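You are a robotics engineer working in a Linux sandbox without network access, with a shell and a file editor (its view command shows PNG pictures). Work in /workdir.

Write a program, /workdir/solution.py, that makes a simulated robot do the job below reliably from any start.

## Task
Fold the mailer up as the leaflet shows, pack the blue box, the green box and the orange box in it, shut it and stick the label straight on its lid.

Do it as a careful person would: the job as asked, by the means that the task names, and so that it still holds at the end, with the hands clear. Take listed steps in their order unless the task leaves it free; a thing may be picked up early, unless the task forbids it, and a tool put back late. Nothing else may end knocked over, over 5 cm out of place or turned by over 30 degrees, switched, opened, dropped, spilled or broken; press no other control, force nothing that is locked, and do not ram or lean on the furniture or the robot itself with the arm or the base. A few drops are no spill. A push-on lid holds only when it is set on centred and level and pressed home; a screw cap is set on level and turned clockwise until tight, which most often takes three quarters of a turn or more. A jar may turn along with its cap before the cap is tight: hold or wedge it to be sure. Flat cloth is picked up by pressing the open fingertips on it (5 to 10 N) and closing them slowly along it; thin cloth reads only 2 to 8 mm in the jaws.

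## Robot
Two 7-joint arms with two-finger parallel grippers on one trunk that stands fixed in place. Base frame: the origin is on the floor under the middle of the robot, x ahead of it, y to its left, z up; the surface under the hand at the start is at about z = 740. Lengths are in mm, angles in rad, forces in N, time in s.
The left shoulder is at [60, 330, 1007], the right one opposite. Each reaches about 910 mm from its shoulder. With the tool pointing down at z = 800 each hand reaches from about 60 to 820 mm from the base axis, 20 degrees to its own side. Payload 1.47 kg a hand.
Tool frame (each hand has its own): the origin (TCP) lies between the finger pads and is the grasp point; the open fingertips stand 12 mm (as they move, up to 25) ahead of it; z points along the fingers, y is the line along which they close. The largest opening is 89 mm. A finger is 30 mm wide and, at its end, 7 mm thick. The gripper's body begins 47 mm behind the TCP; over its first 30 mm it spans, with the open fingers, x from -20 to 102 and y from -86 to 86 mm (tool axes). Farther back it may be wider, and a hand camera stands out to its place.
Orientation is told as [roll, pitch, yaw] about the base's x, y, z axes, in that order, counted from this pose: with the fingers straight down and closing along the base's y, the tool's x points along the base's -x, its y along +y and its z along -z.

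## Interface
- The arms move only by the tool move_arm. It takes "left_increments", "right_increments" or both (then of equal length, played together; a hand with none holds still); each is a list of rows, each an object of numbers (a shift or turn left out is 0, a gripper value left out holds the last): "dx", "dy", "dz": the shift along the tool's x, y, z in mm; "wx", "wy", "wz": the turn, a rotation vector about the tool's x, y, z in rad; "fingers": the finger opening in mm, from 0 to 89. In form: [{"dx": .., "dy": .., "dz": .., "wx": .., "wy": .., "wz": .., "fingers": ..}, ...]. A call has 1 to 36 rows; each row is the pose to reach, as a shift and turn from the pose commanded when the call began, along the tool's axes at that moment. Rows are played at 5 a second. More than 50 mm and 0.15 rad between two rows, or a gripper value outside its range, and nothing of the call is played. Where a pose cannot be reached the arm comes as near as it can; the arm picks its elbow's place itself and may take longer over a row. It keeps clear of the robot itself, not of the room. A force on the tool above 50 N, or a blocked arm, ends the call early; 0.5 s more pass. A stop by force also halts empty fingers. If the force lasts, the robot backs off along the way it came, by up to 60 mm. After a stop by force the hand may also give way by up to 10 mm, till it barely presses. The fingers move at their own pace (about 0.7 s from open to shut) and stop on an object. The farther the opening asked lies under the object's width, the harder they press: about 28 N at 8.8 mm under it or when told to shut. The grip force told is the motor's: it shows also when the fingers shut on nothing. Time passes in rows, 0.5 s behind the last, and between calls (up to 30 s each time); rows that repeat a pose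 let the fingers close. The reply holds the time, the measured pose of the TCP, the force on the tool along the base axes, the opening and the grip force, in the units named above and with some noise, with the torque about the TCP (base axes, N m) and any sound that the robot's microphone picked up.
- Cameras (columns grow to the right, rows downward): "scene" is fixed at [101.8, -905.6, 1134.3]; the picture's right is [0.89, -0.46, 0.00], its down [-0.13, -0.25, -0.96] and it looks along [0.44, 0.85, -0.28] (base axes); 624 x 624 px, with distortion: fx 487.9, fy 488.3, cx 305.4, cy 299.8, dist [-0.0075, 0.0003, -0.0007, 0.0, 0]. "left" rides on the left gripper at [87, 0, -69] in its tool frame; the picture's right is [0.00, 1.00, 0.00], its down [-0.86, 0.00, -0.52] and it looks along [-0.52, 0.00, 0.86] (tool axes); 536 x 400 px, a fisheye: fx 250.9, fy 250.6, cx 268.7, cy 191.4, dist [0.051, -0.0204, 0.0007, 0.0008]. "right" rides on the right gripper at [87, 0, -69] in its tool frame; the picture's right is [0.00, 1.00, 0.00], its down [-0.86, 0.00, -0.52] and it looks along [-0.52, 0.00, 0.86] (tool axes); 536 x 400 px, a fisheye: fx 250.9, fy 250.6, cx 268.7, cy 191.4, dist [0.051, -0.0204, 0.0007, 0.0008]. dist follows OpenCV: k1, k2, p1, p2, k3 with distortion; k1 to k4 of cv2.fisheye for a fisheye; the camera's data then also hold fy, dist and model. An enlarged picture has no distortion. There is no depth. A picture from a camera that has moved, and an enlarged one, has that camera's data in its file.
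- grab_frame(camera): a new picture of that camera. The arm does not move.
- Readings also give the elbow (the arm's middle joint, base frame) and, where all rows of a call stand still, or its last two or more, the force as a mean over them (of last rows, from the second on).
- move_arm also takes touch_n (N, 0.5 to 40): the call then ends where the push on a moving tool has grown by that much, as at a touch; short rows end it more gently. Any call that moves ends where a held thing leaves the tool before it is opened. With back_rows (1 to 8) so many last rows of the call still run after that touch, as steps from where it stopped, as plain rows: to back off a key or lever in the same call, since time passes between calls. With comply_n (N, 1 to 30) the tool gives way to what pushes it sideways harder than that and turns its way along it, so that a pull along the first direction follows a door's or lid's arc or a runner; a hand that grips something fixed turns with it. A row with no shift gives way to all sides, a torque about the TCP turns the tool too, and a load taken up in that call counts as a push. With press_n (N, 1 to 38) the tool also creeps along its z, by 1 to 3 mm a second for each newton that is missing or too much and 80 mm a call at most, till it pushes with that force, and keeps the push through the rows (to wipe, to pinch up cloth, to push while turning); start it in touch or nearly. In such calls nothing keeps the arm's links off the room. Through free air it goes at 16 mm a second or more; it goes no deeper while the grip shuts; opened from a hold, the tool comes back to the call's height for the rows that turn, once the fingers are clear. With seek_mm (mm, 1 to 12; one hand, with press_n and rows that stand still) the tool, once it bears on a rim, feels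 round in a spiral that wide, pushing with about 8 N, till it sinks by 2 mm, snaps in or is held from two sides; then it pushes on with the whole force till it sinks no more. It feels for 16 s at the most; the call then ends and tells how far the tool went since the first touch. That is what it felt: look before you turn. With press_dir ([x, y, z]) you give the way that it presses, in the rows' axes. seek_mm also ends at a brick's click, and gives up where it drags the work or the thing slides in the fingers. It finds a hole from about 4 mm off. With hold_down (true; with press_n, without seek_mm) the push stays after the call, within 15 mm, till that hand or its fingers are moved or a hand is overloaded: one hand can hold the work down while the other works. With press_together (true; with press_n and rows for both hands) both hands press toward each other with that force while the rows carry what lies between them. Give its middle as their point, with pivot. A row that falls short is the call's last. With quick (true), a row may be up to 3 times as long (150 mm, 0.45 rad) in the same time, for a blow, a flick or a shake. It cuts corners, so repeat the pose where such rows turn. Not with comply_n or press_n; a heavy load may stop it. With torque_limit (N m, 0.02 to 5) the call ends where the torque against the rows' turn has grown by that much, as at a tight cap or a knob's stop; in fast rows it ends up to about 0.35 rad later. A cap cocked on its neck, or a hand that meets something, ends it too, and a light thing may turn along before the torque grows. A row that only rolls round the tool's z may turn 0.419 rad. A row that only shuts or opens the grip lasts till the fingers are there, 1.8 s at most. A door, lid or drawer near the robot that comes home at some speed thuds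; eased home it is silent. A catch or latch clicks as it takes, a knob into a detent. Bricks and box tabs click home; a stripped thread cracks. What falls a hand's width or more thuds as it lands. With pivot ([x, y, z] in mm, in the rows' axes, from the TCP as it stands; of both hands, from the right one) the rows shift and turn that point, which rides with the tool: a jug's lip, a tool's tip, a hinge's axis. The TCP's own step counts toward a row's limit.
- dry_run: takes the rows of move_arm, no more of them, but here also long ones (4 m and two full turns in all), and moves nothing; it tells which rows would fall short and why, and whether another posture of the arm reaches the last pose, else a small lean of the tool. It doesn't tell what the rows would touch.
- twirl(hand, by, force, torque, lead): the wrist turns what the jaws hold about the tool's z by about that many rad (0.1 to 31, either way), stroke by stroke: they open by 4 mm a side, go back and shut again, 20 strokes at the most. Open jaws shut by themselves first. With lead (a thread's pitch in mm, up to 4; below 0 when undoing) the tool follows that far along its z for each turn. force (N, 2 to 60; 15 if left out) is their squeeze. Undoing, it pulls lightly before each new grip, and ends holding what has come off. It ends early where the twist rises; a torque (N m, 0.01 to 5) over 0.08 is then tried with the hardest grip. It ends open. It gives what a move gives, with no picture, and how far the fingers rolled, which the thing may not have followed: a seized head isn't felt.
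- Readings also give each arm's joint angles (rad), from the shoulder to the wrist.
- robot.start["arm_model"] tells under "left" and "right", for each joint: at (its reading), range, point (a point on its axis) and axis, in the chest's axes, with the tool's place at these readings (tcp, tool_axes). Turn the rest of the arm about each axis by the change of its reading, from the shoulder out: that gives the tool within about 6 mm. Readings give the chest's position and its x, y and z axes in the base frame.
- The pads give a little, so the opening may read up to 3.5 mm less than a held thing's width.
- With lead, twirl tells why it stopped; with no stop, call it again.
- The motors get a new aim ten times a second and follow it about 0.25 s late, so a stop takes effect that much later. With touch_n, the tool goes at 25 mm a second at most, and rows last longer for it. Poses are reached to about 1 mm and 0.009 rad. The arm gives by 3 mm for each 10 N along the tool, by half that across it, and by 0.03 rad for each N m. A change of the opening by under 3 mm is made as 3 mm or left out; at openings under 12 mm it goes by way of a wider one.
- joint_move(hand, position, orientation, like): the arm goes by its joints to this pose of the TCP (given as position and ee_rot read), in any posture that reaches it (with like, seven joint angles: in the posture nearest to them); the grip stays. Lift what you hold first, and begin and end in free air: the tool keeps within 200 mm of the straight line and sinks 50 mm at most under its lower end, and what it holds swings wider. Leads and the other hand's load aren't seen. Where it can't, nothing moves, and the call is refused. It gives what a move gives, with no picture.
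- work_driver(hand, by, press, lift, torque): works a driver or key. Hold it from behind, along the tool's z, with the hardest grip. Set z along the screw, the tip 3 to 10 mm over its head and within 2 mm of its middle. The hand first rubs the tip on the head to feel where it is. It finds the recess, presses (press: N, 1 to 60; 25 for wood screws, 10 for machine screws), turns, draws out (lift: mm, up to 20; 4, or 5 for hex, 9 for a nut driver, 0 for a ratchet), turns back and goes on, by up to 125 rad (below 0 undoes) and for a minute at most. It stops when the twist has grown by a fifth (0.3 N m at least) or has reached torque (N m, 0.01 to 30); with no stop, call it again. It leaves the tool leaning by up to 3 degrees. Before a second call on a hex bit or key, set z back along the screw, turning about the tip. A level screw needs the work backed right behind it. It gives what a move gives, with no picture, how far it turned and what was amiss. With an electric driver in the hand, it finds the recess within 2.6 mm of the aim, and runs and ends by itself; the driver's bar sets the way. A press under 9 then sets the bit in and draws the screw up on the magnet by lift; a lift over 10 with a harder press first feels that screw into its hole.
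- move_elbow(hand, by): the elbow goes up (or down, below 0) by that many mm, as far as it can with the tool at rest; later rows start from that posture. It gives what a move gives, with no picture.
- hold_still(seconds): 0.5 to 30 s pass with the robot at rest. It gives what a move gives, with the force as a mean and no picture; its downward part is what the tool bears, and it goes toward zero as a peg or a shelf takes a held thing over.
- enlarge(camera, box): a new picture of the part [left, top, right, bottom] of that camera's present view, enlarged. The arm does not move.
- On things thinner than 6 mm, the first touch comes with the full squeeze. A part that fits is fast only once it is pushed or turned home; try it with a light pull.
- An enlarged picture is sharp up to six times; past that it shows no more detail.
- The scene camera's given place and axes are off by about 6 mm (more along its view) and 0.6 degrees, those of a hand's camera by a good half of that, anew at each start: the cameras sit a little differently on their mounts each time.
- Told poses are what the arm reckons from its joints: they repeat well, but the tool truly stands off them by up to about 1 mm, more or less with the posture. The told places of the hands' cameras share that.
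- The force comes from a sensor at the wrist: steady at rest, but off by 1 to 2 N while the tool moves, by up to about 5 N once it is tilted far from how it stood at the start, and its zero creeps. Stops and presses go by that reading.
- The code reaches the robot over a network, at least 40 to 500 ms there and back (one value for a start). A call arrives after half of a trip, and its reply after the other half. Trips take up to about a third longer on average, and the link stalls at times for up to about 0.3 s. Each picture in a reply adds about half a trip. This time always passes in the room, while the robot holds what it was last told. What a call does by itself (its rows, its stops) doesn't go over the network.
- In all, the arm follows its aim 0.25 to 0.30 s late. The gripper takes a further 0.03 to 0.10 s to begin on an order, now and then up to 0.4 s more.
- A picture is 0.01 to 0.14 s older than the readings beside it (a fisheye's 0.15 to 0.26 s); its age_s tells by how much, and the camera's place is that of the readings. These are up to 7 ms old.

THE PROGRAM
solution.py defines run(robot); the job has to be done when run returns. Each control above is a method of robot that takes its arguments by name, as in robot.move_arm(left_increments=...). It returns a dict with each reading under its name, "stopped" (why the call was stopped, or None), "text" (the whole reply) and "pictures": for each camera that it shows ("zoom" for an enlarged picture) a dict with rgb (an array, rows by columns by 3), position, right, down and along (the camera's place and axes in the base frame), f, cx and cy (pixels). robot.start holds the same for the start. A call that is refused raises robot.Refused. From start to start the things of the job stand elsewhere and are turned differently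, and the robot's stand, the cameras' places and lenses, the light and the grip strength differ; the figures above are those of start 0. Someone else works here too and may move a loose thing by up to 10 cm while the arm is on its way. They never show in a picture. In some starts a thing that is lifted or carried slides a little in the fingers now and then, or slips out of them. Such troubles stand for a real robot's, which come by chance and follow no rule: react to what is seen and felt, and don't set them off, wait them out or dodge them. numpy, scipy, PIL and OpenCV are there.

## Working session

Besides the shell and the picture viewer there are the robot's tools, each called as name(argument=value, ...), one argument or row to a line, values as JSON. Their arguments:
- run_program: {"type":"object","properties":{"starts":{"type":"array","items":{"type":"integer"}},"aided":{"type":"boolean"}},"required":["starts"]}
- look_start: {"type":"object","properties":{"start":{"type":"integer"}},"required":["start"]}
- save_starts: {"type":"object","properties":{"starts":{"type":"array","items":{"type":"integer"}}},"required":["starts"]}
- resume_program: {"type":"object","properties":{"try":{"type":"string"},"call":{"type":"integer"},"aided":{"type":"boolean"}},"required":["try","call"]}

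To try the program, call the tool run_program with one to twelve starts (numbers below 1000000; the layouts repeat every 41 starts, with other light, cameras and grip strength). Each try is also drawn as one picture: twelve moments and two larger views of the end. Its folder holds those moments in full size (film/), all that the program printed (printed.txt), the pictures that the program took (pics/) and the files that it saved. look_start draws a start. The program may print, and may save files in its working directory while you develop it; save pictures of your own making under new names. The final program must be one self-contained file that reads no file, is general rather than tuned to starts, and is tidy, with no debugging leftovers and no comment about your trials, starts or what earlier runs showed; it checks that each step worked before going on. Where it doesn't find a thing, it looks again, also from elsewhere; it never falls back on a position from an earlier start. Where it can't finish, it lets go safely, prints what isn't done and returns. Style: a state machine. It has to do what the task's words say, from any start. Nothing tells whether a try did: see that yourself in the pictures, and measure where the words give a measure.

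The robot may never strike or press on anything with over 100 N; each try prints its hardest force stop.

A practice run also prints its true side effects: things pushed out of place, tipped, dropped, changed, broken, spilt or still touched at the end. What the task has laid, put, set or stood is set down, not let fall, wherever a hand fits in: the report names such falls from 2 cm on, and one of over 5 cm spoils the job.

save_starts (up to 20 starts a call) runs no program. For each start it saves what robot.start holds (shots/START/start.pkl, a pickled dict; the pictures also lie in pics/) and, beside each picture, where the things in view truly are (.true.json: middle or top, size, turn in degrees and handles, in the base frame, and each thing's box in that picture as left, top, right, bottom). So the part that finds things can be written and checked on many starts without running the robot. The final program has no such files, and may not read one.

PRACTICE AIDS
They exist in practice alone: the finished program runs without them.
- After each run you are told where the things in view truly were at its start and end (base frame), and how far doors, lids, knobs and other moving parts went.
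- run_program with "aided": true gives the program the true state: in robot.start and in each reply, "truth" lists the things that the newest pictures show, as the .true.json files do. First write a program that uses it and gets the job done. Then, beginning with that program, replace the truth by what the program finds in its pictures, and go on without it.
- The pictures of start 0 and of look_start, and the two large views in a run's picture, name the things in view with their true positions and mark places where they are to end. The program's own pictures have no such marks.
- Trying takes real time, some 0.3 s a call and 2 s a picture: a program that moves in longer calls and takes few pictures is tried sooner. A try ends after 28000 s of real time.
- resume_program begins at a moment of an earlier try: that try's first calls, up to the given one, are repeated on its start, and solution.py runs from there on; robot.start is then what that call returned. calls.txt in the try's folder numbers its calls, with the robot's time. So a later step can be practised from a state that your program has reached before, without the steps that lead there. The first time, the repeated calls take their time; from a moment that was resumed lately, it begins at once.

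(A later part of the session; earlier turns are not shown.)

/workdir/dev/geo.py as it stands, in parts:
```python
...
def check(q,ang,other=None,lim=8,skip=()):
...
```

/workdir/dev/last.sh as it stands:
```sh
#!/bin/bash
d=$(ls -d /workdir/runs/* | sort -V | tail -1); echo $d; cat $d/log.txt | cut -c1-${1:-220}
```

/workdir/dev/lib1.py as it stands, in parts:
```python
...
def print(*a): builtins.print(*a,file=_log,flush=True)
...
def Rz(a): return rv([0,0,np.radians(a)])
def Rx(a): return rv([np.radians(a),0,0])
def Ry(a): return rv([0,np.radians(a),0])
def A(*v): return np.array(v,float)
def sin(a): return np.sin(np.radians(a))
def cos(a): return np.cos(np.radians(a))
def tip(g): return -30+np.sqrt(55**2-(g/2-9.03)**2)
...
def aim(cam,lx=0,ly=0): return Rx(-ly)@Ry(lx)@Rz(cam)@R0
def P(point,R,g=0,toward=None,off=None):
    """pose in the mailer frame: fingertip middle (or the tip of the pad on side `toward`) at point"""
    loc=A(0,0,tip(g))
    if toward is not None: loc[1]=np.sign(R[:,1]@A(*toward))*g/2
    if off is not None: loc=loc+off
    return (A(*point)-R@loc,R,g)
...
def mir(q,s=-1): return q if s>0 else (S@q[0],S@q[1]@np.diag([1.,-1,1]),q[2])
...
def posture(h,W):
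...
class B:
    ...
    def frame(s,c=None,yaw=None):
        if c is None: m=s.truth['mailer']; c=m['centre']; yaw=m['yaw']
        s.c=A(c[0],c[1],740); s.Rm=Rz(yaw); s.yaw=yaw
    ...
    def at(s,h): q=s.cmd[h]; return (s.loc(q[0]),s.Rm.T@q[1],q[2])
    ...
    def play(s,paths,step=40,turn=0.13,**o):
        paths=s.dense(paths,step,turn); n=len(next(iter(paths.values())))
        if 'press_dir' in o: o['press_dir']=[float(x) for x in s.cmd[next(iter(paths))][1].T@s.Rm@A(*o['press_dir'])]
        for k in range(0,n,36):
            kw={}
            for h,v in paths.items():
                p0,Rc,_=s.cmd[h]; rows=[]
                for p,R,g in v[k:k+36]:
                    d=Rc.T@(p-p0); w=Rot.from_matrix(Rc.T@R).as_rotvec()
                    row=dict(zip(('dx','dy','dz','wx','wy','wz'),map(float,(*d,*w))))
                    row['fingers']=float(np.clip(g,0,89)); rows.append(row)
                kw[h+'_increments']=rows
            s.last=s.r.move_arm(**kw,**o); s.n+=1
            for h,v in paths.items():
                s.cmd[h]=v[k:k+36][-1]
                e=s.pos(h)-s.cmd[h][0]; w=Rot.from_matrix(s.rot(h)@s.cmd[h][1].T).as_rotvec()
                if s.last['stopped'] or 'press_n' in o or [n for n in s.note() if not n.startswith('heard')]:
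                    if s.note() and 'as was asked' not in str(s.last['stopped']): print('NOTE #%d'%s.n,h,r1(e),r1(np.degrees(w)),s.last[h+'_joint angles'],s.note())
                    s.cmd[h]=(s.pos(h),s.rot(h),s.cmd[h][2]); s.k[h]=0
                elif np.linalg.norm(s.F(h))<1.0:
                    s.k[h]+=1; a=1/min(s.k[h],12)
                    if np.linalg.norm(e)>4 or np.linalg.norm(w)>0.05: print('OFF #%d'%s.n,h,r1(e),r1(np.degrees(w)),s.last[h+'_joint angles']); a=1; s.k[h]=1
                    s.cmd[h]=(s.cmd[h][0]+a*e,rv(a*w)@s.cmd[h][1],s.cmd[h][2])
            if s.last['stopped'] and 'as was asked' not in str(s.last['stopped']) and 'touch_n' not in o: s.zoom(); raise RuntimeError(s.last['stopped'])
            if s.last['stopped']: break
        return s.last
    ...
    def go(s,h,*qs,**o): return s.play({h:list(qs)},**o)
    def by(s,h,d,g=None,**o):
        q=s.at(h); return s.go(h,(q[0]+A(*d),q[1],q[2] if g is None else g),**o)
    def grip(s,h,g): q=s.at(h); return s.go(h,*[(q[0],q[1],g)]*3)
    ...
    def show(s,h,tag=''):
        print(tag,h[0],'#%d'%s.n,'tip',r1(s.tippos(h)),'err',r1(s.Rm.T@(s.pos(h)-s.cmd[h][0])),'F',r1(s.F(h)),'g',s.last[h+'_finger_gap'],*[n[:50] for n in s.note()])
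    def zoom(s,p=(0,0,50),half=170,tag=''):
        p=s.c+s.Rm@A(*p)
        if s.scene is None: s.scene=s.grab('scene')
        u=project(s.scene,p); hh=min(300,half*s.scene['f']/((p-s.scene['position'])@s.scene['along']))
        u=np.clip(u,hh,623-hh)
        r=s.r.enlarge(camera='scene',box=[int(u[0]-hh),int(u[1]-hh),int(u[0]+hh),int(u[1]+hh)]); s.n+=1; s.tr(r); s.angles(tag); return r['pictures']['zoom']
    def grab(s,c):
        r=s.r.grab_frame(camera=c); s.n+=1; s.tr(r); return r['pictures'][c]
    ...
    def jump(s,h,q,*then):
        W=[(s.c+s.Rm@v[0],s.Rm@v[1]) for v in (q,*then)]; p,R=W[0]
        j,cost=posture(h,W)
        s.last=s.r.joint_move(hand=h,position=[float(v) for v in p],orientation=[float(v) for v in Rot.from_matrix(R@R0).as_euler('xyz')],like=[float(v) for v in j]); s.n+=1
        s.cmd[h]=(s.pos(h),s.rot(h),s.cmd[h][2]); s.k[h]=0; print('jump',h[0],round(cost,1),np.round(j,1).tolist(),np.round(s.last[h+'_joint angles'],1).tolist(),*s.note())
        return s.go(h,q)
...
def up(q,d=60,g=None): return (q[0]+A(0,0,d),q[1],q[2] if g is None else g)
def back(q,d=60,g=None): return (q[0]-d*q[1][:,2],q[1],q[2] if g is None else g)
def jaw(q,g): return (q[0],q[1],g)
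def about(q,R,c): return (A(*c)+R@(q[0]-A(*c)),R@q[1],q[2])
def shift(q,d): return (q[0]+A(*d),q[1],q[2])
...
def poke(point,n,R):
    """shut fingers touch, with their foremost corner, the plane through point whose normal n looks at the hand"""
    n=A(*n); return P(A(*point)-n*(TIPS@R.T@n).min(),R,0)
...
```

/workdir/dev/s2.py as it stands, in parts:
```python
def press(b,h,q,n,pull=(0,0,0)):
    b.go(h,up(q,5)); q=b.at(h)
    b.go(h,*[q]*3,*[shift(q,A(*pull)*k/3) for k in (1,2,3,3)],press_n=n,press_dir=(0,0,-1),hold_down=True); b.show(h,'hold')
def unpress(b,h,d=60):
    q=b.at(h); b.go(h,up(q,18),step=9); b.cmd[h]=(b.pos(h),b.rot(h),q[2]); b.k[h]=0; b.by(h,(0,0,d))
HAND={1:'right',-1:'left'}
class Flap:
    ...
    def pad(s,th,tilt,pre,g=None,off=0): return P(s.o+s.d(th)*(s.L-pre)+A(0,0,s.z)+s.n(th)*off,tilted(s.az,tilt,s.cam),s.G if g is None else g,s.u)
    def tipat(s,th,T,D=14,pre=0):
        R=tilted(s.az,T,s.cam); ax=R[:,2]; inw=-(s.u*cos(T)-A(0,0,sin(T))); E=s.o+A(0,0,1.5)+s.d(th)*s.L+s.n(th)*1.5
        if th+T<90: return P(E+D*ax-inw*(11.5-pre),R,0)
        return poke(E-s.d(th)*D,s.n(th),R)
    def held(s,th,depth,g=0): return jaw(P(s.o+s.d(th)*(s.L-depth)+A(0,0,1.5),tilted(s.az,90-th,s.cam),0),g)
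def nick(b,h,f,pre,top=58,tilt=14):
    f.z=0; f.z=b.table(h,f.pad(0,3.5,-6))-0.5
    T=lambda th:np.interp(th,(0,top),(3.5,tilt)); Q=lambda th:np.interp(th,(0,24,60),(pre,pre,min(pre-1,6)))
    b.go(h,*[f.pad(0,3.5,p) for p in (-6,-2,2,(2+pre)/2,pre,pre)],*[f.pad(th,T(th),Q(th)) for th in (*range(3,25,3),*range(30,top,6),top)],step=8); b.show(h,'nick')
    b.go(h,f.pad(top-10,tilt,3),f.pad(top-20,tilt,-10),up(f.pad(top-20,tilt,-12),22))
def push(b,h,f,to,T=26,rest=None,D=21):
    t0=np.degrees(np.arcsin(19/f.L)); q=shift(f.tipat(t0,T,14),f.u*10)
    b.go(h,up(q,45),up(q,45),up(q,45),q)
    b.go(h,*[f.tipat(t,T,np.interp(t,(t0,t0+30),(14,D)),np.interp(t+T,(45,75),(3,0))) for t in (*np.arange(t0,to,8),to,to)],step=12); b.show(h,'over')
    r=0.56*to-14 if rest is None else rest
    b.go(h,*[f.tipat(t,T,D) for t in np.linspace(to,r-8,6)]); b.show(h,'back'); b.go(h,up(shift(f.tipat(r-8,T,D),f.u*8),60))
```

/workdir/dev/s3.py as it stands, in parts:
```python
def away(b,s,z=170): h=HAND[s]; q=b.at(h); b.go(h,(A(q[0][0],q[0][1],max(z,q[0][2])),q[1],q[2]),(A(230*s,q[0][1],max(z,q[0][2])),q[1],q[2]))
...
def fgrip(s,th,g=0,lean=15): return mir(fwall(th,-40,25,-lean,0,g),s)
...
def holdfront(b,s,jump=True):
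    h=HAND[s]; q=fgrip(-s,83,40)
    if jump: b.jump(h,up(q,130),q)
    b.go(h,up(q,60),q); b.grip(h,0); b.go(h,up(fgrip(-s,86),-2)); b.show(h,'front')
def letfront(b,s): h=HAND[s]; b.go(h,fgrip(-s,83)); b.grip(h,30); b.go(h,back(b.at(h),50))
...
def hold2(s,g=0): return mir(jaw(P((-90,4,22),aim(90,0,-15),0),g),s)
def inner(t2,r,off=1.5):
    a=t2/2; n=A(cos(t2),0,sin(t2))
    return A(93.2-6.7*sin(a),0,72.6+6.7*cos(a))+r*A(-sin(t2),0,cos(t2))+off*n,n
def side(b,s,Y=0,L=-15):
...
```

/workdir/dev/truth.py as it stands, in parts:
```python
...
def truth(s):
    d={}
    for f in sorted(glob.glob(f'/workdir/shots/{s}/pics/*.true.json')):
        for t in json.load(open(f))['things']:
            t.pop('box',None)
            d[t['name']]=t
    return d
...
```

```bash
cd /workdir
cat > dev/e14.py <<'EOF'
def tuck(b,s):
    w,o=HAND[s],HAND[-s]; f=Flap((30*s,222.1),90,64,90+90*s)
    b.jump(w,up(f.pad(0,3.5,-6),150),f.pad(0,3.5,-6),f.tipat(20,8),tpath(s,0),tpath(s,45),tpath(s,90))
    q=mir(P((-20,160,8),aim(180,-8,-22),0),s); b.jump(o,up(q,160),q); press(b,o,q,26,(0,4,0))
    nick(b,w,f,10,tilt=6); b.zoom((0,170,40),170); push(b,w,f,120,8); unpress(b,o,130); away(b,-s); b.zoom((0,170,40),170)
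def tpath(s,ph,g=0): return Flap((30*s,51.5+170.6*cos(ph)),90,64+170.6*sin(ph),90+90*s).held(90,25,g)
def raiseback(b,s):
    w,o=HAND[s],HAND[-s]
    b.go(o,up(fgrip(s,91),-3)); b.show(o,'91')
    q=shift(tpath(s,0,66),(0,14,-4)); b.go(w,up(q,60),up(q,60),q,jaw(q,50),jaw(shift(q,(0,-7,2)),30),tpath(s,0,12),*[tpath(s,0)]*3); b.show(w,'tuck')
    b.go(w,*[tpath(s,p) for p in np.linspace(0,24,7)]); b.show(w,24); b.show(o); b.zoom((0,90,60),210)
    b.go(w,*[tpath(s,p) for p in np.linspace(28,91,17)]); b.show(w,91); b.show(o); b.zoom((0,40,90),210)
    letfront(b,-s); b.by(o,(-70*s,-30,30))
    q=hold2(s,36); b.jump(o,up(q,130),q); b.go(o,q); b.zoom((-50*s,0,60),150); b.grip(o,0); b.show(o,'ears'); b.zoom((-50*s,0,60),150)
    b.grip(w,40); b.go(w,shift(b.at(w),(0,0,50)),shift(b.at(w),(170*s,-30,55))); b.zoom((0,40,90),210)
def run(robot):
    b=B(robot,96); b.frame((459,66),-86)
    holdfront(b,1); b.frame((400,95),-88); b.go('right',up(fgrip(-1,86),1),step=15); letfront(b,1); away(b,1); b.grab('scene'); b.frame()
    tuck(b,-1); b.frame(); holdfront(b,1); raiseback(b,-1); b.frame(); side(b,-1)
    b.grip('right',30); b.go('right',back(b.at('right'),70)); away(b,1); b.zoom((0,0,60),170)
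    side(b,1)
    b.grip('left',30); b.grip('right',30); b.go('left',back(b.at('left'),70)); b.go('right',back(b.at('right'),70)); away(b,1); away(b,-1); b.zoom((0,0,90),170)
EOF
cat dev/lib1.py dev/s2.py dev/s3.py dev/e14.py > solution.py
cd dev && cat > t5.py <<'EOF'
from geo import *
for f in ('s2.py','s3.py'): exec(open(f).read())
exec(open('e14.py').read())
E=dict(fw=83,rfe=91,lfe=91,rbe=89,lbe=89)
s=-1; f=Flap((30*s,222.1),90,64,90+90*s); q=mir(P((-20,160,3),aim(180,-8,-22),0),s)
print('holder',check(q,E,f.pad(58,6,6),lim=15),check(q,dict(E,tf=120),f.tipat(120,8,21),lim=15))
for ph in (0,45,70,91):
    a=dict(E,bw=ph,tf=90-ph,fw=91); print(ph,check(fgrip(s,91),a,tpath(s,ph),lim=12))
a=dict(E,bw=91)
for g in (36,3):
  for dz in (130,90,60,30,0): print('hold2',g,dz,check(up(hold2(s,g),dz),a,tpath(s,91),lim=12))
EOF
python3 t5.py
```

```text
holder ['f+/lid 0', 'f-/lid 0', 'f+/table 1', 'f-/table -1', 'body/OTHER-body 20'] ['f+/lid 0', 'f-/lid 0', 'f+/table 1', 'f-/table -1', 'body/OTHER-body 15']
0 ['f+/fw 0', 'f-/fw 0']
45 ['f+/fw 0', 'f-/fw 0']
70 ['f+/fw 0', 'f-/fw 0']
91 ['f+/fw 0', 'f-/fw 0']
hold2 36 130 []
hold2 36 90 []
hold2 36 60 []
hold2 36 30 []
hold2 36 0 []
hold2 3 130 []
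hold2 3 90 []
hold2 3 60 []
hold2 3 30 ['f+/rfe 0', 'f-/rfe 1', 'f+/rbe 1', 'f-/rbe 0']
hold2 3 0 ['f+/rfe 0', 'f-/rfe 1', 'kn/rfe 5', 'f+/rbe 1', 'f-/rbe 0']
```

```bash
cd /workdir/dev && sed -i 's/q=mir(P((-20,160,8),aim(180,-8,-22),0),s)/q=mir(P((-45,165,8),aim(180,-16,-15),0),s)/' e14.py && sed -i 's/q=mir(P((-20,160,3),aim(180,-8,-22),0),s)/q=mir(P((-45,165,3),aim(180,-16,-15),0),s)/' t5.py && python3 t5.py | head -1 && cd .. && cat dev/lib1.py dev/s2.py dev/s3.py dev/e14.py > solution.py
```

```text
holder ['f+/lid 0', 'f-/lid 0', 'body/rbe 6', 'f+/table -0', 'f-/table -2', 'cam/OTHER-kn 1'] ['f+/lid 0', 'f-/lid 0', 'kn/tf 10', 'body/rbe 6', 'f+/table -0', 'f-/table -2', 'cam/OTHER-kn 8']
```

resume_program(
  try="036_start4",
  call=96,
  aided=true,
)

```text
start 4: the program ran to its end; ended at 343 s after 110 calls; force stops 0; side effects: none; picture: runs/037_start4/film.png
truly, at the start (base frame, mm): mailer middle [456.0, 66.0, 741.0], turned -86.0 degrees; blue box middle [428.0, 402.0, 748.0], turned -52.0 degrees; mailer inside top [460.0, 66.0, 743.0], turned -86.0 degrees; green box middle [547.0, 429.0, 748.0], turned 31.0 degrees; orange box middle [612.0, 286.0, 748.0], turned -41.0 degrees; label middle [445.0, -289.0, 800.0], turned -123.0 degrees; mailer right outer wall middle [464.0, -63.0, 741.0], turned to -0.0 degrees (shut 90.0, open 0.0); mailer right wall top middle [467.0, -102.0, 741.0], turned to -0.0 degrees (shut 90.0, open 0.0); mailer right front ear middle [378.0, -53.0, 741.0], turned to -0.0 degrees (shut 90.0, open 0.0); mailer right back ear middle [549.0, -41.0, 741.0], turned to 0.0 degrees (shut 90.0, open 0.0); mailer right inner wall middle [470.0, -140.0, 741.0], turned to -0.0 degrees (shut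 90.0, open 0.0); mailer front wall middle [369.0, 60.0, 741.0], turned to 0.0 degrees (shut 90.0, open 0.0); mailer back wall middle [542.0, 72.0, 741.0], turned to -0.0 degrees (shut 90.0, open 0.0); mailer right lid wing middle [634.0, -30.0, 741.0], turned to 0.0 degrees (shut 90.0, open 0.0); mailer lid middle [628.0, 77.0, 741.0], turned to -0.0 degrees (shut 90.0, open 0.0); mailer left front ear middle [363.0, 172.0, 741.0], turned to -0.0 degrees (shut 90.0, open 0.0)
truly, at the end (base frame, mm): mailer middle [322.0, 20.0, 769.0], turned -85.0 degrees; blue box middle [428.0, 402.0, 748.0], turned -52.0 degrees; green box middle [547.0, 429.0, 748.0], turned 31.0 degrees; orange box middle [612.0, 286.0, 748.0], turned -41.0 degrees; label middle [445.0, -289.0, 800.0], turned -123.0 degrees; mailer right wall top middle [365.0, -116.0, 818.0], turned to 38.9 degrees (shut 90.0, open 0.0); mailer right inner wall middle [370.0, -83.0, 832.0], turned to 69.3 degrees (shut 90.0, open 0.0); mailer right front ear middle [320.0, -72.0, 819.0], turned to 85.6 degrees (shut 90.0, open 0.0); mailer right outer wall middle [346.0, -94.0, 792.0], turned to 50.1 degrees (shut 90.0, open 0.0); mailer right back ear middle [407.0, -64.0, 764.0], turned to 87.5 degrees (shut 90.0, open 0.0); mailer left wall top middle [338.0, 167.0, 814.0], turned to 38.5 degrees (shut 90.0, open 0.0); mailer front wall middle [292.0, 18.0, 829.0], turned to 80.2 degrees (shut 90.0, open 0.0); mailer left inner wall middle [350.0, 137.0, 828.0], turned to 73.1 degrees (shut 90.0, open 0.0); mailer left outer wall middle [325.0, 140.0, 790.0], turned to 43.8 degrees (shut 90.0, open 0.0); mailer left front ear middle [305.0, 109.0, 819.0], turned to 90.8 degrees (shut 90.0, open 0.0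); mailer right lid wing middle [494.0, -74.0, 742.0], turned to 0.6 degrees (shut 90.0, open 0.0)
truly, parts that move: mailer right outer wall turns from 90 (shut) to 0 (open) degrees: -0 at the start, -0 to 92.2 on the way, 50.1 at the end; mailer right wall top turns from 90 (shut) to 0 (open) degrees: -0 at the start, -0.1 to 77 on the way, 38.9 at the end; mailer right front ear turns from 90 (shut) to 0 (open) degrees: -0 at the start, -7.6 to 163.2 on the way, 85.6 at the end; mailer right back ear turns from 90 (shut) to 0 (open) degrees: 0 at the start, 0 to 100.5 on the way, 87.5 at the end; mailer right inner wall turns from 90 (shut) to 0 (open) degrees: -0 at the start, -0.1 to 120.4 on the way, 69.3 at the end; mailer front wall turns from 90 (shut) to 0 (open) degrees: 0 at the start, 0 to 138.8 on the way, 80.2 at the end; mailer back wall turns from 90 (shut) to 0 (open) degrees: -0 at the start, -0.1 to 86 on the way, 75.5 at the end; mailer right lid wing turns from 90 (shut) to 0 (open) degrees: 0 at the start, 0 to 0.7 on the way, 0.6 at the end
```

```bash
cd /workdir && dev/last.sh 170 | grep -v ^jump
```

```text
/workdir/runs/037_start4
front r #101 tip [39.7, -54.0, 46.2] err [-0.2, 0.7, 1.0] F [0.2, 0.4, 1.9] g 2.7
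hold r #113 tip [41.3, 170.4, 6.3] err [0.0, 0.0, 0.0] F [5.8, -10.9, 26.2] g 0.0
table left 0.52
nick l #116 tip [-30.2, 218.2, 52.3] err [0.0, 0.0, 0.0] F [0.6, 0.7, 0.0] g 69.5
   @  #119 lbe=90 rbe=87 rfe=90 tf=20 ([400.0, 92.0, 742.0], -87.0, 0)
over l #121 tip [-30.1, 208.1, 42.8] err [-0.0, 0.9, 0.3] F [0.4, 1.9, 0.1] g 0.0
back l #122 tip [-29.6, 277.2, 23.3] err [0.4, 0.4, -0.1] F [0.1, -0.6, 0.2] g 0.0
   @  #127 lbe=90 rbe=87 tf=59 ([400.0, 92.0, 742.0], -87.0, 0)
front r #132 tip [40.0, -53.7, 46.9] err [-0.0, 0.9, 1.7] F [-0.0, -0.1, 3.0] g 2.7
91 r #133 tip [39.8, -49.7, 47.1] err [-0.1, 1.0, 2.8] F [2.3, -1.5, 6.8] g 2.7
tuck l #134 tip [-30.2, 223.4, 40.3] err [-0.2, 1.2, 0.0] F [0.4, 2.0, 0.2] g 3.0
24 l #135 tip [-30.6, 208.5, 109.4] err [-0.5, 1.0, -0.2] F [-1.5, 2.5, -0.3] g 3.0
 r #135 tip [39.8, -50.3, 47.0] err [-0.0, 0.4, 2.7] F [2.1, -2.6, 6.2] g 2.7
   @  #136 bw=15 fw=93 lfe=91 lid=11 rbe=87 rfe=90 tf=63 ([402.0, 91.0, 743.0], -87.0, 2)
91 l #137 tip [-30.0, 49.3, 210.4] err [-0.2, 0.7, -0.4] F [-2.2, 0.8, 1.2] g 3.0
 r #137 tip [40.0, -49.4, 47.0] err [0.3, 1.3, 2.7] F [2.7, -0.8, 5.2] g 2.7
   @  #138 bw=86 fw=92 lfe=91 lid=7 rbe=87 rfe=90 tf=-4 ([402.0, 91.0, 742.0], -87.0, 1)
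   @  #146 bw=73 fw=80 lid=6 rbe=87 rfe=90 row=2 tf=10 ([362.0, 95.0, 746.0], -87.0, 2)
ears r #147 tip [89.2, 3.1, 22.0] err [-0.5, -0.9, 0.3] F [-2.5, -0.4, 2.2] g 2.7
   @  #148 bw=73 fw=80 lid=5 rbe=91 rfe=90 row=1 tf=10 ([362.0, 90.0, 745.0], -87.0, 2)
   @  #151 bw=73 fw=80 lbe=90 lid=1 rbe=90 rfe=90 ([363.0, 89.0, 743.0], -87.0, 1)
rolled r #155 tip [93.6, 41.1, 21.6] err [0.3, 0.1, -0.5] F [0.5, 1.0, 1.0] g 2.7
   @  #156 bw=73 lid=1 rbe=89 rfe=90 row=10 ([366.0, 88.0, 759.0], -89.0, 10)
under l #157 tip [-229.2, 0.1, 26.8] err [-0.2, 0.1, 0.8] F [1.0, -0.5, 1.0] g 0.0
down r #158 tip [88.5, 41.3, 20.1] err [-0.4, 0.3, 0.4] F [-0.1, 0.8, 1.9] g 2.7
   @  #159 bw=74 liw=8 low=14 lwt=8 rbe=89 rfe=90 ([366.0, 91.0, 742.0], -89.0, 1)
60 l #160 tip [-165.6, 0.4, 115.7] err [-0.1, 0.4, 1.2] F [0.7, -0.2, 0.9] g 0.0
 r #160 tip [89.0, 41.0, 19.9] err [0.0, -0.0, 0.2] F [0.1, 0.6, 1.4] g 2.7
   @  #161 bw=74 liw=6 low=57 lwt=7 rbe=90 rfe=90 ([364.0, 90.0, 742.0], -87.0, 1)
t85 l #162 tip [-41.7, 1.0, 88.5] err [-0.4, 1.0, 1.9] F [0.8, -1.1, 1.6] g 0.0
   @  #163 bw=74 lbe=101 lfe=104 liw=15 low=92 lwt=63 rbe=90 rfe=90 ([363.0, 89.0, 742.0], -87.0, 0)
in l #165 tip [-74.5, 4.7, 43.6] err [-1.0, 0.8, 1.6] F [1.7, -0.3, 1.0] g 46.7
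   @  #166 bw=74 lbe=96 lfe=92 liw=66 low=90 lwt=69 rbe=90 rfe=90 ([364.0, 89.0, 742.0], -87.0, 0)
x84 l #167 tip [-89.5, 4.9, 30.2] err [0.5, 0.9, 2.2] F [2.4, 0.3, 1.9] g 14.4
   @  #168 bw=74 lbe=90 lfe=89 liw=114 low=90 lwt=60 rbe=90 rfe=90 ([364.0, 91.0, 742.0], -87.0, 0)
pinch l #169 tip [-90.5, 4.9, 29.2] err [-0.5, 0.7, 2.8] F [0.2, -1.3, 5.9] g 9.1
   @  #170 bw=74 lbe=90 lfe=90 liw=121 low=90 lwt=59 rbe=90 rfe=90 ([364.0, 90.0, 742.0], -87.0, 0)
push l #171 tip [-90.3, 4.9, 29.2] err [-0.3, 0.7, 8.8] F [-4.8, -4.7, 22.9] g 9.1
   @  #173 bw=74 lbe=90 lfe=90 liw=121 low=90 lwt=58 rbe=90 rfe=90 ([364.0, 89.0, 742.0], -87.0, 0)
   @  #177 bw=75 fw=80 lbe=90 lfe=90 liw=122 low=90 lwt=58 lid=1 ([364.0, 89.0, 741.0], -87.0, 0)
rolled l #181 tip [-95.4, 5.0, 29.5] err [-0.2, 0.8, 2.9] F [0.3, -0.4, 6.2] g 9.1
   @  #182 bw=75 fw=80 lbe=90 lfe=90 liw=122 low=90 lwt=58 ([365.0, 91.0, 759.0], -87.0, 11)
under r #183 tip [229.5, -0.3, 26.3] err [0.6, -0.1, 0.2] F [0.9, -0.5, 0.1] g 0.0
down l #184 tip [-90.2, 5.2, 29.7] err [-0.3, 1.0, 5.3] F [-0.3, -2.3, 10.8] g 9.1
   @  #185 bw=75 fw=80 lbe=90 lfe=90 liw=122 low=90 lwt=58 riw=7 rwt=8 ([365.0, 89.0, 742.0], -87.0, 1)
60 r #186 tip [165.2, -0.1, 114.6] err [-0.2, -0.0, 0.1] F [1.5, -0.6, -0.1] g 0.0
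 l #186 tip [-90.2, 5.3, 29.6] err [-0.3, 1.1, 5.2] F [-0.1, -1.7, 10.7] g 9.1
   @  #187 bw=76 fw=80 lbe=90 lfe=90 liw=121 low=90 lwt=58 riw=6 rwt=7 ([365.0, 89.0, 742.0], -87.0, 1)
t85 r #188 tip [41.8, 0.6, 86.9] err [0.5, 0.7, 0.4] F [0.5, 0.3, 1.9] g 0.0
   @  #189 lbe=90 lfe=90 liw=122 low=90 lwt=58 rbe=100 rfe=102 riw=14 row=92 rwt=65 ([365.0, 89.0, 741.0], -87.0, 0)
in r #191 tip [73.2, 3.7, 42.5] err [-0.3, -0.3, 0.4] F [-0.6, 0.3, 2.2] g 47.5
   @  #192 lbe=90 lfe=90 liw=121 low=90 lwt=58 rbe=94 rfe=91 riw=63 row=90 rwt=72 ([365.0, 89.0, 741.0], -87.0, 0)
x84 r #193 tip [89.0, 3.7, 28.0] err [-0.9, -0.2, 0.0] F [-2.8, 1.4, 0.5] g 11.8
   @  #194 lbe=90 lfe=90 liw=121 low=90 lwt=58 rbe=90 rfe=90 riw=112 row=90 rwt=66 ([365.0, 89.0, 742.0], -87.0, 0)
pinch r #195 tip [90.2, 3.6, 27.3] err [0.2, -0.5, 0.9] F [0.4, -0.7, 3.9] g 9.1
   @  #196 lbe=90 lfe=90 liw=121 low=90 lwt=58 rbe=90 rfe=90 riw=119 row=90 rwt=61 ([365.0, 89.0, 741.0], -87.0, 0)
push r #197 tip [90.2, 3.8, 26.9] err [-0.0, -0.4, 6.5] F [6.1, -4.1, 19.3] g 9.1
   @  #199 lbe=90 lfe=90 liw=121 low=90 lwt=58 rbe=90 rfe=90 riw=120 row=90 rwt=59 ([365.0, 89.0, 741.0], -87.0, 0)
   @  #206 fw=80 lfe=91 liw=73 low=44 lwt=38 rbe=88 rfe=86 riw=69 row=50 rwt=39 ([322.0, 20.0, 769.0], -85.0, 32)
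```

```bash
cd /workdir
grep -h -A1 -E "^(t85|in |x84|pinch|push|x[0-9])" runs/026*/log.txt runs/027*/log.txt | cut -c1-140 | head -40; grep -h -B1 -A1 click runs/027*/log.txt | cut -c1-160 | head
cd dev && cat > t5.py <<'EOF'
from geo import *
for f in ('s2.py','s3.py'): exec(open(f).read())
exec(open('e14.py').read())
E=dict(fw=86,rfe=91,lfe=91,rbe=89,lbe=89,tf=25,lid=3)
def egrip(s,th,g=0,y=24,z=26,L=15): return about(mir(jaw(P((90,y,z),aim(90,0,-L),0),g),s),Rx(th-90),(0,51.5,1.5))
for th in (40,47,55,70,90):
  for g,d in ((36,70),(36,35),(36,0),(3,0)):
    q=back(egrip(-1,th,g),d); print(th,g,d,check(q,dict(E,bw=th),fgrip(-1,86),lim=10,skip=(('lbe','f'),)))
for xc,yc in ((400,90),(430,90),(400,200),(430,200),(400,0),(430,0)):
    W=[egrip(-1,t) for t in (42,60,90)]; W=[back(W[0],70)]+W
    j,c=posture('left',[(A(xc,yc,740)+Rz(-90)@q[0],Rz(-90)@q[1]) for q in W]); print(xc,yc,round(c,1),np.round(j,1))
EOF
python3 t5.py
```

```text
t85 r #127 tip [41.5, 0.1, 84.4] err [0.5, 0.1, 0.8] F [0.8, -1.2, 1.6] g 0.0
   @  #128 bw=34 fw=90 lwt=1 rbe=89 rfe=90 riw=11 row=90 rwt=71 ([432.0, 59.0, 741.0], -86.0, 0)
--
in r #131 tip [73.3, 0.1, 42.7] err [-0.1, 0.0, 0.6] F [-1.5, -0.7, 1.4] g 47.4
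   @  #132 bw=34 fw=90 lwt=1 rbe=88 rfe=89 riw=33 row=89 rwt=98 ([432.0, 59.0, 741.0], -86.0, 0)
x70 r #133 tip [83.5, 0.2, 28.8] err [0.0, 0.1, 0.8] F [-0.9, -0.3, 1.9] g 27.2
   @  #134 bw=34 fw=90 lwt=1 rbe=89 rfe=89 riw=62 row=89 rwt=99 ([432.0, 59.0, 741.0], -86.0, 0)
x84 r #135 tip [87.6, -0.2, 29.6] err [-2.2, -0.2, 1.7] F [-4.6, -1.8, 2.9] g 17.6
gles: [-1.237, -1.225, 1.655, 2.084, 1.312, 1.339, 2.934]
--
pinch r #137 tip [91.2, -0.3, 30.2] err [1.2, -0.3, 1.7] F [1.1, -2.6, 3.7] g 9.3
   @  #138 bw=34 fw=90 lwt=1 rbe=90 rfe=90 riw=109 row=90 rwt=71 ([432.0, 57.0, 741.0], -86.0, 0)
   @  #159 bw=37 fw=90 lid=2 rfe=90 riw=99 row=90 rwt=80 tf=49 ([433.0, 61.0, 742.0], -85.0, 0)
NOTE #160 right [-1.2, -0.2, -1.6] [-0.0, 0.4, -0.1] [-2.227, -0.801, 2.587, 1.107, 0.403, 1.34, -1.239] ['heard: click']
45 r #160 tip [30.1, 170.8, 156.3] err [0.0, 0.0, 0.0] F [-0.3, -2.7, -2.4] g 2.9 heard: click
   @  #161 bw=43 fw=91 lid=3 rfe=90 riw=99 row=90 rwt=80 tf=41 ([434.0, 61.0, 743.0], -85.0, 2)
40 36 70 ['box/tf 0']
40 36 35 ['box/lid 1', 'body/tf 10', 'wrist/tf 9', 'box/tf 0', 'box/llw 3']
40 36 0 ['box/lid 0', 'wrist/tf 6', 'box/tf 2', 'box/llw 0']
40 3 0 ['box/lid 0', 'wrist/tf 6', 'box/tf 2', 'kn/lbe 9', 'box/llw 0']
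47 36 70 ['box/tf 0']
47 36 35 ['box/lid 1', 'body/tf 10', 'wrist/tf 9', 'box/tf 0', 'box/llw 3']
47 36 0 ['box/lid 0', 'wrist/tf 6', 'box/tf 2', 'box/llw 0']
47 3 0 ['box/lid 0', 'wrist/tf 6', 'box/tf 2', 'kn/lbe 9', 'box/llw 0']
55 36 70 ['box/tf 0']
55 36 35 ['box/lid 1', 'body/tf 10', 'wrist/tf 9', 'box/tf 0', 'box/llw 3']
55 36 0 ['box/lid 0', 'wrist/tf 6', 'box/tf 2', 'box/llw 0']
55 3 0 ['box/lid 0', 'wrist/tf 6', 'box/tf 2', 'kn/lbe 9', 'box/llw 0']
70 36 70 ['box/tf 0']
70 36 35 ['box/lid 1', 'body/tf 10', 'wrist/tf 9', 'box/tf 0', 'box/llw 3']
70 36 0 ['box/lid 0', 'wrist/tf 6', 'box/tf 2', 'box/llw 0']
70 3 0 ['box/lid 0', 'wrist/tf 6', 'box/tf 2', 'kn/lbe 9', 'box/llw 0']
90 36 70 ['box/tf 0']
90 36 35 ['box/lid 1', 'body/tf 10', 'wrist/tf 9', 'box/tf 0', 'box/llw 3']
90 36 0 ['box/lid 0', 'wrist/tf 6', 'box/tf 2', 'box/llw 0']
90 3 0 ['box/lid 0', 'wrist/tf 6', 'box/tf 2', 'f+/lfe 7', 'f-/lfe 7', 'kn/lbe 9', 'box/llw 0']
400 90 0.7 [-0.4  0.8  0.9  1.6 -0.3  1.6 -2.6]
430 90 0.2 [-0.3  0.9  0.9  1.4 -0.4  1.7 -2.6]
400 200 15.1 [ 0.1  0.5 -0.1  1.7  0.1  1.5 -3. ]
430 200 1.3 [-0.5  0.8  0.8  1.5 -0.4  1.7 -2.8]
400 0 0.1 [-0.2  0.9  0.9  1.4 -0.3  1.6 -2.4]
430 0 0.0 [-0.2  1.   0.9  1.2 -0.4  1.7 -2.4]
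```

```bash
cd /workdir && cat > dev/s4.py <<'EOF'
def tpath(s,ph,g=0): return Flap((30*s,51.5+170.6*cos(ph)),90,64+170.6*sin(ph),90+90*s).held(90,25,g)
def egrip(s,th,g=0,y=29,z=26,L=26): return about(mir(jaw(P((90,y,z),aim(90,0,-L),0),g),s),Rx(th-90),(0,51.5,1.5))
def roll2(b,s,Y=18,L=-26):
    w,o=HAND[s],HAND[-s]; q=b.at(o)
    roll=lambda a:mir(about(mir(q,s),Ry(-a),(-93.2,0,0)),s)
    def strip(t,r=134): n=A(sin(t),0,-cos(t)); return mir(P(A(93.2+r*cos(t),Y,1.5+r*sin(t))+np.interp(t,(10,55),(16,6))*n,aim(90,35,L*t/80),0),s)
    def top(t2): p,n=inner(t2,48); return mir(poke(p+A(0,Y,0),n,aim(90,np.interp(t2,(0,90),(35,0)),L)),s)
    def two(x,z,xo=97): return mir(P((x,Y+4,z),aim(90,0,L),xo-x,(-1,0,0)),s)
    t0=mir(P((255,Y,28),aim(90,35),0),s); b.jump(w,up(t0,150),t0,strip(50),strip(80),top(85),two(84,14)); b.go(w,t0)
    b.go(o,*[roll(a) for a in (3,6,9,11,11)])
    b.go(w,mir(P((229,Y,26),aim(90,35),0),s),step=8)
    b.go(o,*[roll(a) for a in (8,5,2,0)],up(q,-2)); b.show(o,'down')
    b.go(w,*[strip(t) for t in range(20,81,4)],*[top(t) for t in range(0,86,10)],top(85)); b.show(w,'t85'); b.zoom((70*s,0,60),150)
    p=mir(b.at(w),s); p=p[0]+p[1][:,2]*tip(0)
    b.go(w,*[two(p[0],p[2],p[0]+g) for g in (10,20,30,40,50,60,60)],*[two(p[0],z,p[0]+60) for z in (78,72,66)],*[two(x,z) for x,z in ((42,58),(45,50),(50,42))]); b.show(w,'in'); b.zoom((70*s,0,60),150)
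    b.go(w,*[two(x,z) for x,z in ((55,36),(60,32),(65,30),(70,28))],*[two(x,28,96) for x in (75,80,84,85,85)]); b.show(w,'x85'); b.zoom((70*s,0,60),150)
    b.go(w,two(85,11,96),step=2,touch_n=14); b.show(w,'palm'); b.zoom((70*s,0,60),150)
    q=mir(jaw(P((90,Y+4,24),aim(90,0,L),0),0),s); b.go(w,jaw(q,12),q,q,q,up(q,-2)); b.show(w,'pinch'); b.zoom((70*s,0,60),150)
EOF
cat > dev/e15.py <<'EOF'
def run(robot):
    b=B(robot,138); b.frame((402,91),-87)
    for h in ('left','right'): b.cmd[h]=jaw(b.cmd[h],0)
    s=-1; w='left'
    b.go(w,*[tpath(s,91)]*15,*[tpath(s,p) for p in np.linspace(88,47,10)]); b.grip(w,30); b.go(w,shift(b.at(w),(0,-10,45)),shift(b.at(w),(-60,-130,45))); b.zoom((0,60,80),200)
    th=b.truth['mailer back wall']['now']; b.frame()
    q=egrip(s,th,36); b.jump(w,back(q,90),q,egrip(s,92)); b.go(w,q); b.grip(w,0); b.show(w,'ear')
    b.go(w,*[egrip(s,t) for t in np.linspace(th,91,12)],up(egrip(s,91),-1)); b.show(w,'up'); b.zoom((0,0,80),200)
    b.go('right',fgrip(-1,86)); b.grip('right',24); b.go('right',back(b.at('right'),45)); away(b,1); b.zoom((0,0,80),200); b.frame()
    roll2(b,1)
    b.grip('left',30); b.go('left',back(b.at('left'),80)); away(b,-1); b.zoom((0,0,60),170); b.frame()
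    roll2(b,-1)
    b.grip('left',30); b.grip('right',30); b.go('left',back(b.at('left'),80)); b.go('right',back(b.at('right'),80)); away(b,1); away(b,-1); b.zoom((0,0,90),170)
EOF
cat dev/lib1.py dev/s2.py dev/s3.py dev/s4.py dev/e15.py > solution.py
cd dev && cat > t5.py <<'EOF'
from geo import *
for f in ('s2.py','s3.py','s4.py'): exec(open(f).read())
E=dict(fw=86,rfe=91,lfe=91,rbe=89,lbe=89,tf=35,lid=3)
for th in (47,90):
  for g,d in ((36,70),(36,35),(36,0),(3,0)):
    q=back(egrip(-1,th,g),d); print(th,g,d,check(q,dict(E,bw=th),fgrip(-1,86),lim=10,skip=(('lbe','f'),)))
a=dict(E,bw=90,row=90,rwt=90,riw=90)
for z in (28,20,14): print(z,check(P((85,22,z),aim(90,0,-26),11,(-1,0,0)),a,egrip(-1,90),lim=8,skip=[(n,'f') for n in ('row','rwt','riw','rbe','rfe')]))
EOF
python3 t5.py
```

```text
47 36 70 []
47 36 35 []
47 36 0 ['f-/bw 8', 'box/lid 10', 'box/llw 10']
47 3 0 ['f+/bw 8', 'f-/bw 8', 'box/lid 10', 'kn/lbe 10', 'box/llw 10']
90 36 70 ['kn/OTHER-box 28']
90 36 35 []
90 36 0 ['f-/bw 8', 'box/lid 10', 'box/llw 10']
90 3 0 ['f+/bw 8', 'f-/bw 8', 'box/lid 10', 'f+/lfe 4', 'f-/lfe 4', 'kn/lbe 10', 'box/llw 10']
28 ['kn/row 6', 'kn/rwt 6', 'kn/riw 5']
20 ['kn/rfe 7', 'kn/row 6', 'body/row 3', 'kn/rwt 7', 'body/rwt 2', 'kn/riw 5', 'body/riw 3']
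14 ['f+/base 6', 'f-/base 6', 'kn/rfe 7', 'body/rfe 3', 'kn/row 6', 'body/row 0', 'body/rwt 0', 'kn/riw 5', 'body/riw 0']
```

resume_program(
  try="037_start4",
  call=138,
  aided=true,
)

```text
start 4: the program crashed; ended at 307 s after 26 calls; force stops 0; side effects: sp mailer flap is still touched; sp mailer left back ear is still touched; sp mailer right side is still touched; sp mailer right inner is still touched; picture: runs/038_start4/film.png
truly, at the start (base frame, mm): mailer middle [456.0, 66.0, 741.0], turned -86.0 degrees; blue box middle [428.0, 402.0, 748.0], turned -52.0 degrees; mailer inside top [460.0, 66.0, 743.0], turned -86.0 degrees; green box middle [547.0, 429.0, 748.0], turned 31.0 degrees; orange box middle [612.0, 286.0, 748.0], turned -41.0 degrees; label middle [445.0, -289.0, 800.0], turned -123.0 degrees; mailer right outer wall middle [464.0, -63.0, 741.0], turned to -0.0 degrees (shut 90.0, open 0.0); mailer right wall top middle [467.0, -102.0, 741.0], turned to -0.0 degrees (shut 90.0, open 0.0); mailer right front ear middle [378.0, -53.0, 741.0], turned to -0.0 degrees (shut 90.0, open 0.0); mailer right back ear middle [549.0, -41.0, 741.0], turned to 0.0 degrees (shut 90.0, open 0.0); mailer right inner wall middle [470.0, -140.0, 741.0], turned to -0.0 degrees (shut 90.0, open 0.0); mailer front wall middle [369.0, 60.0, 741.0], turned to 0.0 degrees (shut 90.0, open 0.0); mailer back wall middle [542.0, 72.0, 741.0], turned to -0.0 degrees (shut 90.0, open 0.0); mailer right lid wing middle [634.0, -30.0, 741.0], turned to 0.0 degrees (shut 90.0, open 0.0); mailer lid middle [628.0, 77.0, 741.0], turned to -0.0 degrees (shut 90.0, open 0.0); mailer left front ear middle [363.0, 172.0, 741.0], turned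 to -0.0 degrees (shut 90.0, open 0.0)
truly, at the end (base frame, mm): mailer middle [401.0, 93.0, 741.0], turned -86.0 degrees; blue box middle [428.0, 402.0, 748.0], turned -52.0 degrees; mailer inside top [405.0, 93.0, 743.0], turned -86.0 degrees; green box middle [547.0, 429.0, 748.0], turned 31.0 degrees; orange box middle [612.0, 286.0, 748.0], turned -41.0 degrees; label middle [445.0, -289.0, 800.0], turned -123.0 degrees; mailer left back ear middle [424.0, 185.0, 775.0], turned to 88.8 degrees (shut 90.0, open 0.0); mailer right wall top middle [407.0, 4.0, 813.0], turned to 87.5 degrees (shut 90.0, open 0.0); mailer right inner wall middle [405.0, 34.0, 791.0], turned to 42.1 degrees (shut 90.0, open 0.0); mailer right outer wall middle [407.0, 0.0, 777.0], turned to 90.2 degrees (shut 90.0, open 0.0); mailer right back ear middle [435.0, 5.0, 775.0], turned to 89.8 degrees (shut 90.0, open 0.0); mailer left front ear middle [363.0, 180.0, 778.0], turned to 91.3 degrees (shut 90.0, open 0.0); mailer right front ear middle [373.0, 3.0, 778.0], turned to 94.6 degrees (shut 90.0, open 0.0); mailer left outer wall middle [393.0, 222.0, 742.0], turned to 0.4 degrees (shut 90.0, open 0.0); mailer right lid wing middle [465.0, -11.0, 861.0], turned to -1.3 degrees (shut 90.0, open 0.0); mailer back wall middle [453.0, 96.0, 777.0], turned to 90.1 degrees (shut 90.0, open 0.0)
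truly, parts that move: mailer right outer wall turns from 90 (shut) to 0 (open) degrees: -0 at the start, -0 to 90.2 on the way, 90.2 at the end; mailer right wall top turns from 90 (shut) to 0 (open) degrees: -0 at the start, -0.1 to 87.5 on the way, 87.5 at the end; mailer right front ear turns from 90 (shut) to 0 (open) degrees: -0 at the start, -0 to 94.6 on the way, 94.6 at the end; mailer right back ear turns from 90 (shut) to 0 (open) degrees: 0 at the start, 0 to 89.8 on the way, 89.8 at the end; mailer right inner wall turns from 90 (shut) to 0 (open) degrees: -0 at the start, -0.1 to 42.2 on the way, 42.1 at the end; mailer front wall turns from 90 (shut) to 0 (open) degrees: 0 at the start, 0 to 92.7 on the way, 82.1 at the end; mailer back wall turns from 90 (shut) to 0 (open) degrees: -0 at the start, -0.1 to 91.1 on the way, 90.1 at the end; mailer right lid wing turns from 90 (shut) to 0 (open) degrees: 0 at the start, -1.3 to 0.7 on the way, -1.3 at the end
Traceback (most recent call last):
  File "solution.py", line 290, in run
    roll2(b,1)
    ~~~~~^^^^^
  File "solution.py", line 277, in roll2
    b.go(w,*[two(p[0],p[2],p[0]+g) for g in (10,20,30,40,50,60,60)],*[two(p[0],z,p[0]+60) for z in (78,72,66)],*[two(x,z) for x,z in ((42,58),(45,50),(50,42))]); b.show(w,'in'); b.zoom((70*s,0,60),150)
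    ~~~~^^^^^^^^^^^^^^^^^^^^^^^^^^^^^^^^^^^^^^^^^^^^^^^^^^^^^^^^^^^^^^^^^^^^^^^^^^^^^^^^^^^^^^^^^^^^^^^^^^^^^^^^^^^^^^^^^^^^^^^^^^^^^^^^^^^^^^^^^^^^^^^^^^^^^^^^
  File "solution.py", line 124, in go
    def go(s,h,*qs,**o): return s.play({h:list(qs)},**o)
                                ~~~~~~^^^^^^^^^^^^^^^^^^
  File "solution.py", line 120, in play
    if s.last['stopped'] and 'as was asked' not in str(s.last['stopped']) and 'touch_n' not in o: s.zoom(); raise RuntimeError(s.last['stopped'])
                                                                                                            ^^^^^^^^^^^^^^^^^^^^^^^^^^^^^^^^^^^^^
RuntimeError: stopped in row 13 (right hand): the held thing left the tool; the commanded pose is now the measured one
```

```bash
cd /workdir && dev/last.sh 170 | grep -v ^jump
```

```text
/workdir/runs/038_start4
   @  #143 bw=40 fw=91 lbe=90 lfe=91 rbe=87 rfe=90 ([402.0, 93.0, 741.0], -87.0, 0)
ear l #147 tip [-89.9, 55.1, 33.5] err [0.2, -0.4, -0.9] F [0.6, -1.8, 0.4] g 2.7
up l #148 tip [-89.9, 28.9, 24.1] err [0.2, 0.3, -0.3] F [1.3, -0.3, 1.7] g 3.0
   @  #149 bw=91 fw=91 lbe=90 lfe=91 rbe=87 rfe=90 ([402.0, 93.0, 742.0], -87.0, 0)
   @  #154 bw=91 fw=82 lbe=90 lfe=91 ([402.0, 93.0, 741.0], -87.0, 0)
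down l #160 tip [-90.5, 28.2, 23.9] err [-0.4, -0.6, 1.4] F [1.5, -2.0, 6.0] g 2.7
t85 r #161 tip [40.6, 18.1, 92.3] err [-0.8, -0.0, 3.4] F [2.0, -0.5, 4.0] g 0.0
   @  #162 lbe=90 lfe=91 lid=-8 riw=11 rlw=-1 rwt=68 tf=67 ([402.0, 94.0, 741.0], -87.0, 0)
NOTE #163 right [0.3, 2.7, 6.5] [-0.2, -0.7, 0.1] [0.061, 0.358, 0.794, 2.285, -1.241, 0.593, -1.349] ['stopped in row 13 (right hand): the held thing left the tool; the 
   @  #164 bw=90 lbe=89 lfe=91 rbe=90 rfe=95 riw=42 rlw=-1 row=90 rwt=88 ([401.0, 93.0, 741.0], -86.0, 0)
```

```bash
cd /workdir
python3 - <<'EOF'
s=open('dev/lib1.py').read()
s=s.replace("        for k in range(0,n,36):\n","        k=-36\n        while k+36<n:\n            k+=36\n")
s=s.replace("            if s.last['stopped'] and 'as was asked'","            if 'left the tool' in str(s.last['stopped']): k+=int(s.last['stopped'].split('row ')[1].split()[0])-36; continue\n            if s.last['stopped'] and 'as was asked'")
open('dev/lib1.py','w').write(s)
s=open('dev/s4.py').read()
s=s.replace("poke(p+A(0,Y,0),n,","poke(p+A(0,np.interp(t2,(0,60),(Y,-8)),0),n,")
s=s.replace("P((x,Y+4,z),aim(90,0,L),xo-x,","P((x,np.interp(z,(35,70),(Y+4,-4)),z),aim(90,0,L),xo-x,")
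open('dev/s4.py','w').write(s)
s=open('dev/e15.py').read()
s=s.replace("b.go(w,*[tpath(s,91)]*15,*[tpath(s,p) for p in np.linspace(88,47,10)])","bent=lambda a:about(tpath(s,90),Rx(-a),(0,51.5,172.1)); b.go(w,*[bent(a) for a in range(0,36,5)],*[bent(35)]*20); b.zoom((0,60,120),200); b.go(w,*[bent(a) for a in range(30,0,-6)],*[tpath(s,p) for p in np.linspace(88,47,10)])")
s=s.replace("(-60,-130,45))); b.zoom((0,60,80),200)","(-160,-130,45))); b.zoom((0,60,100),250)")
open('dev/e15.py','w').write(s)
EOF
cat dev/lib1.py dev/s2.py dev/s3.py dev/s4.py dev/e15.py > solution.py
```

```text
(no output)
```

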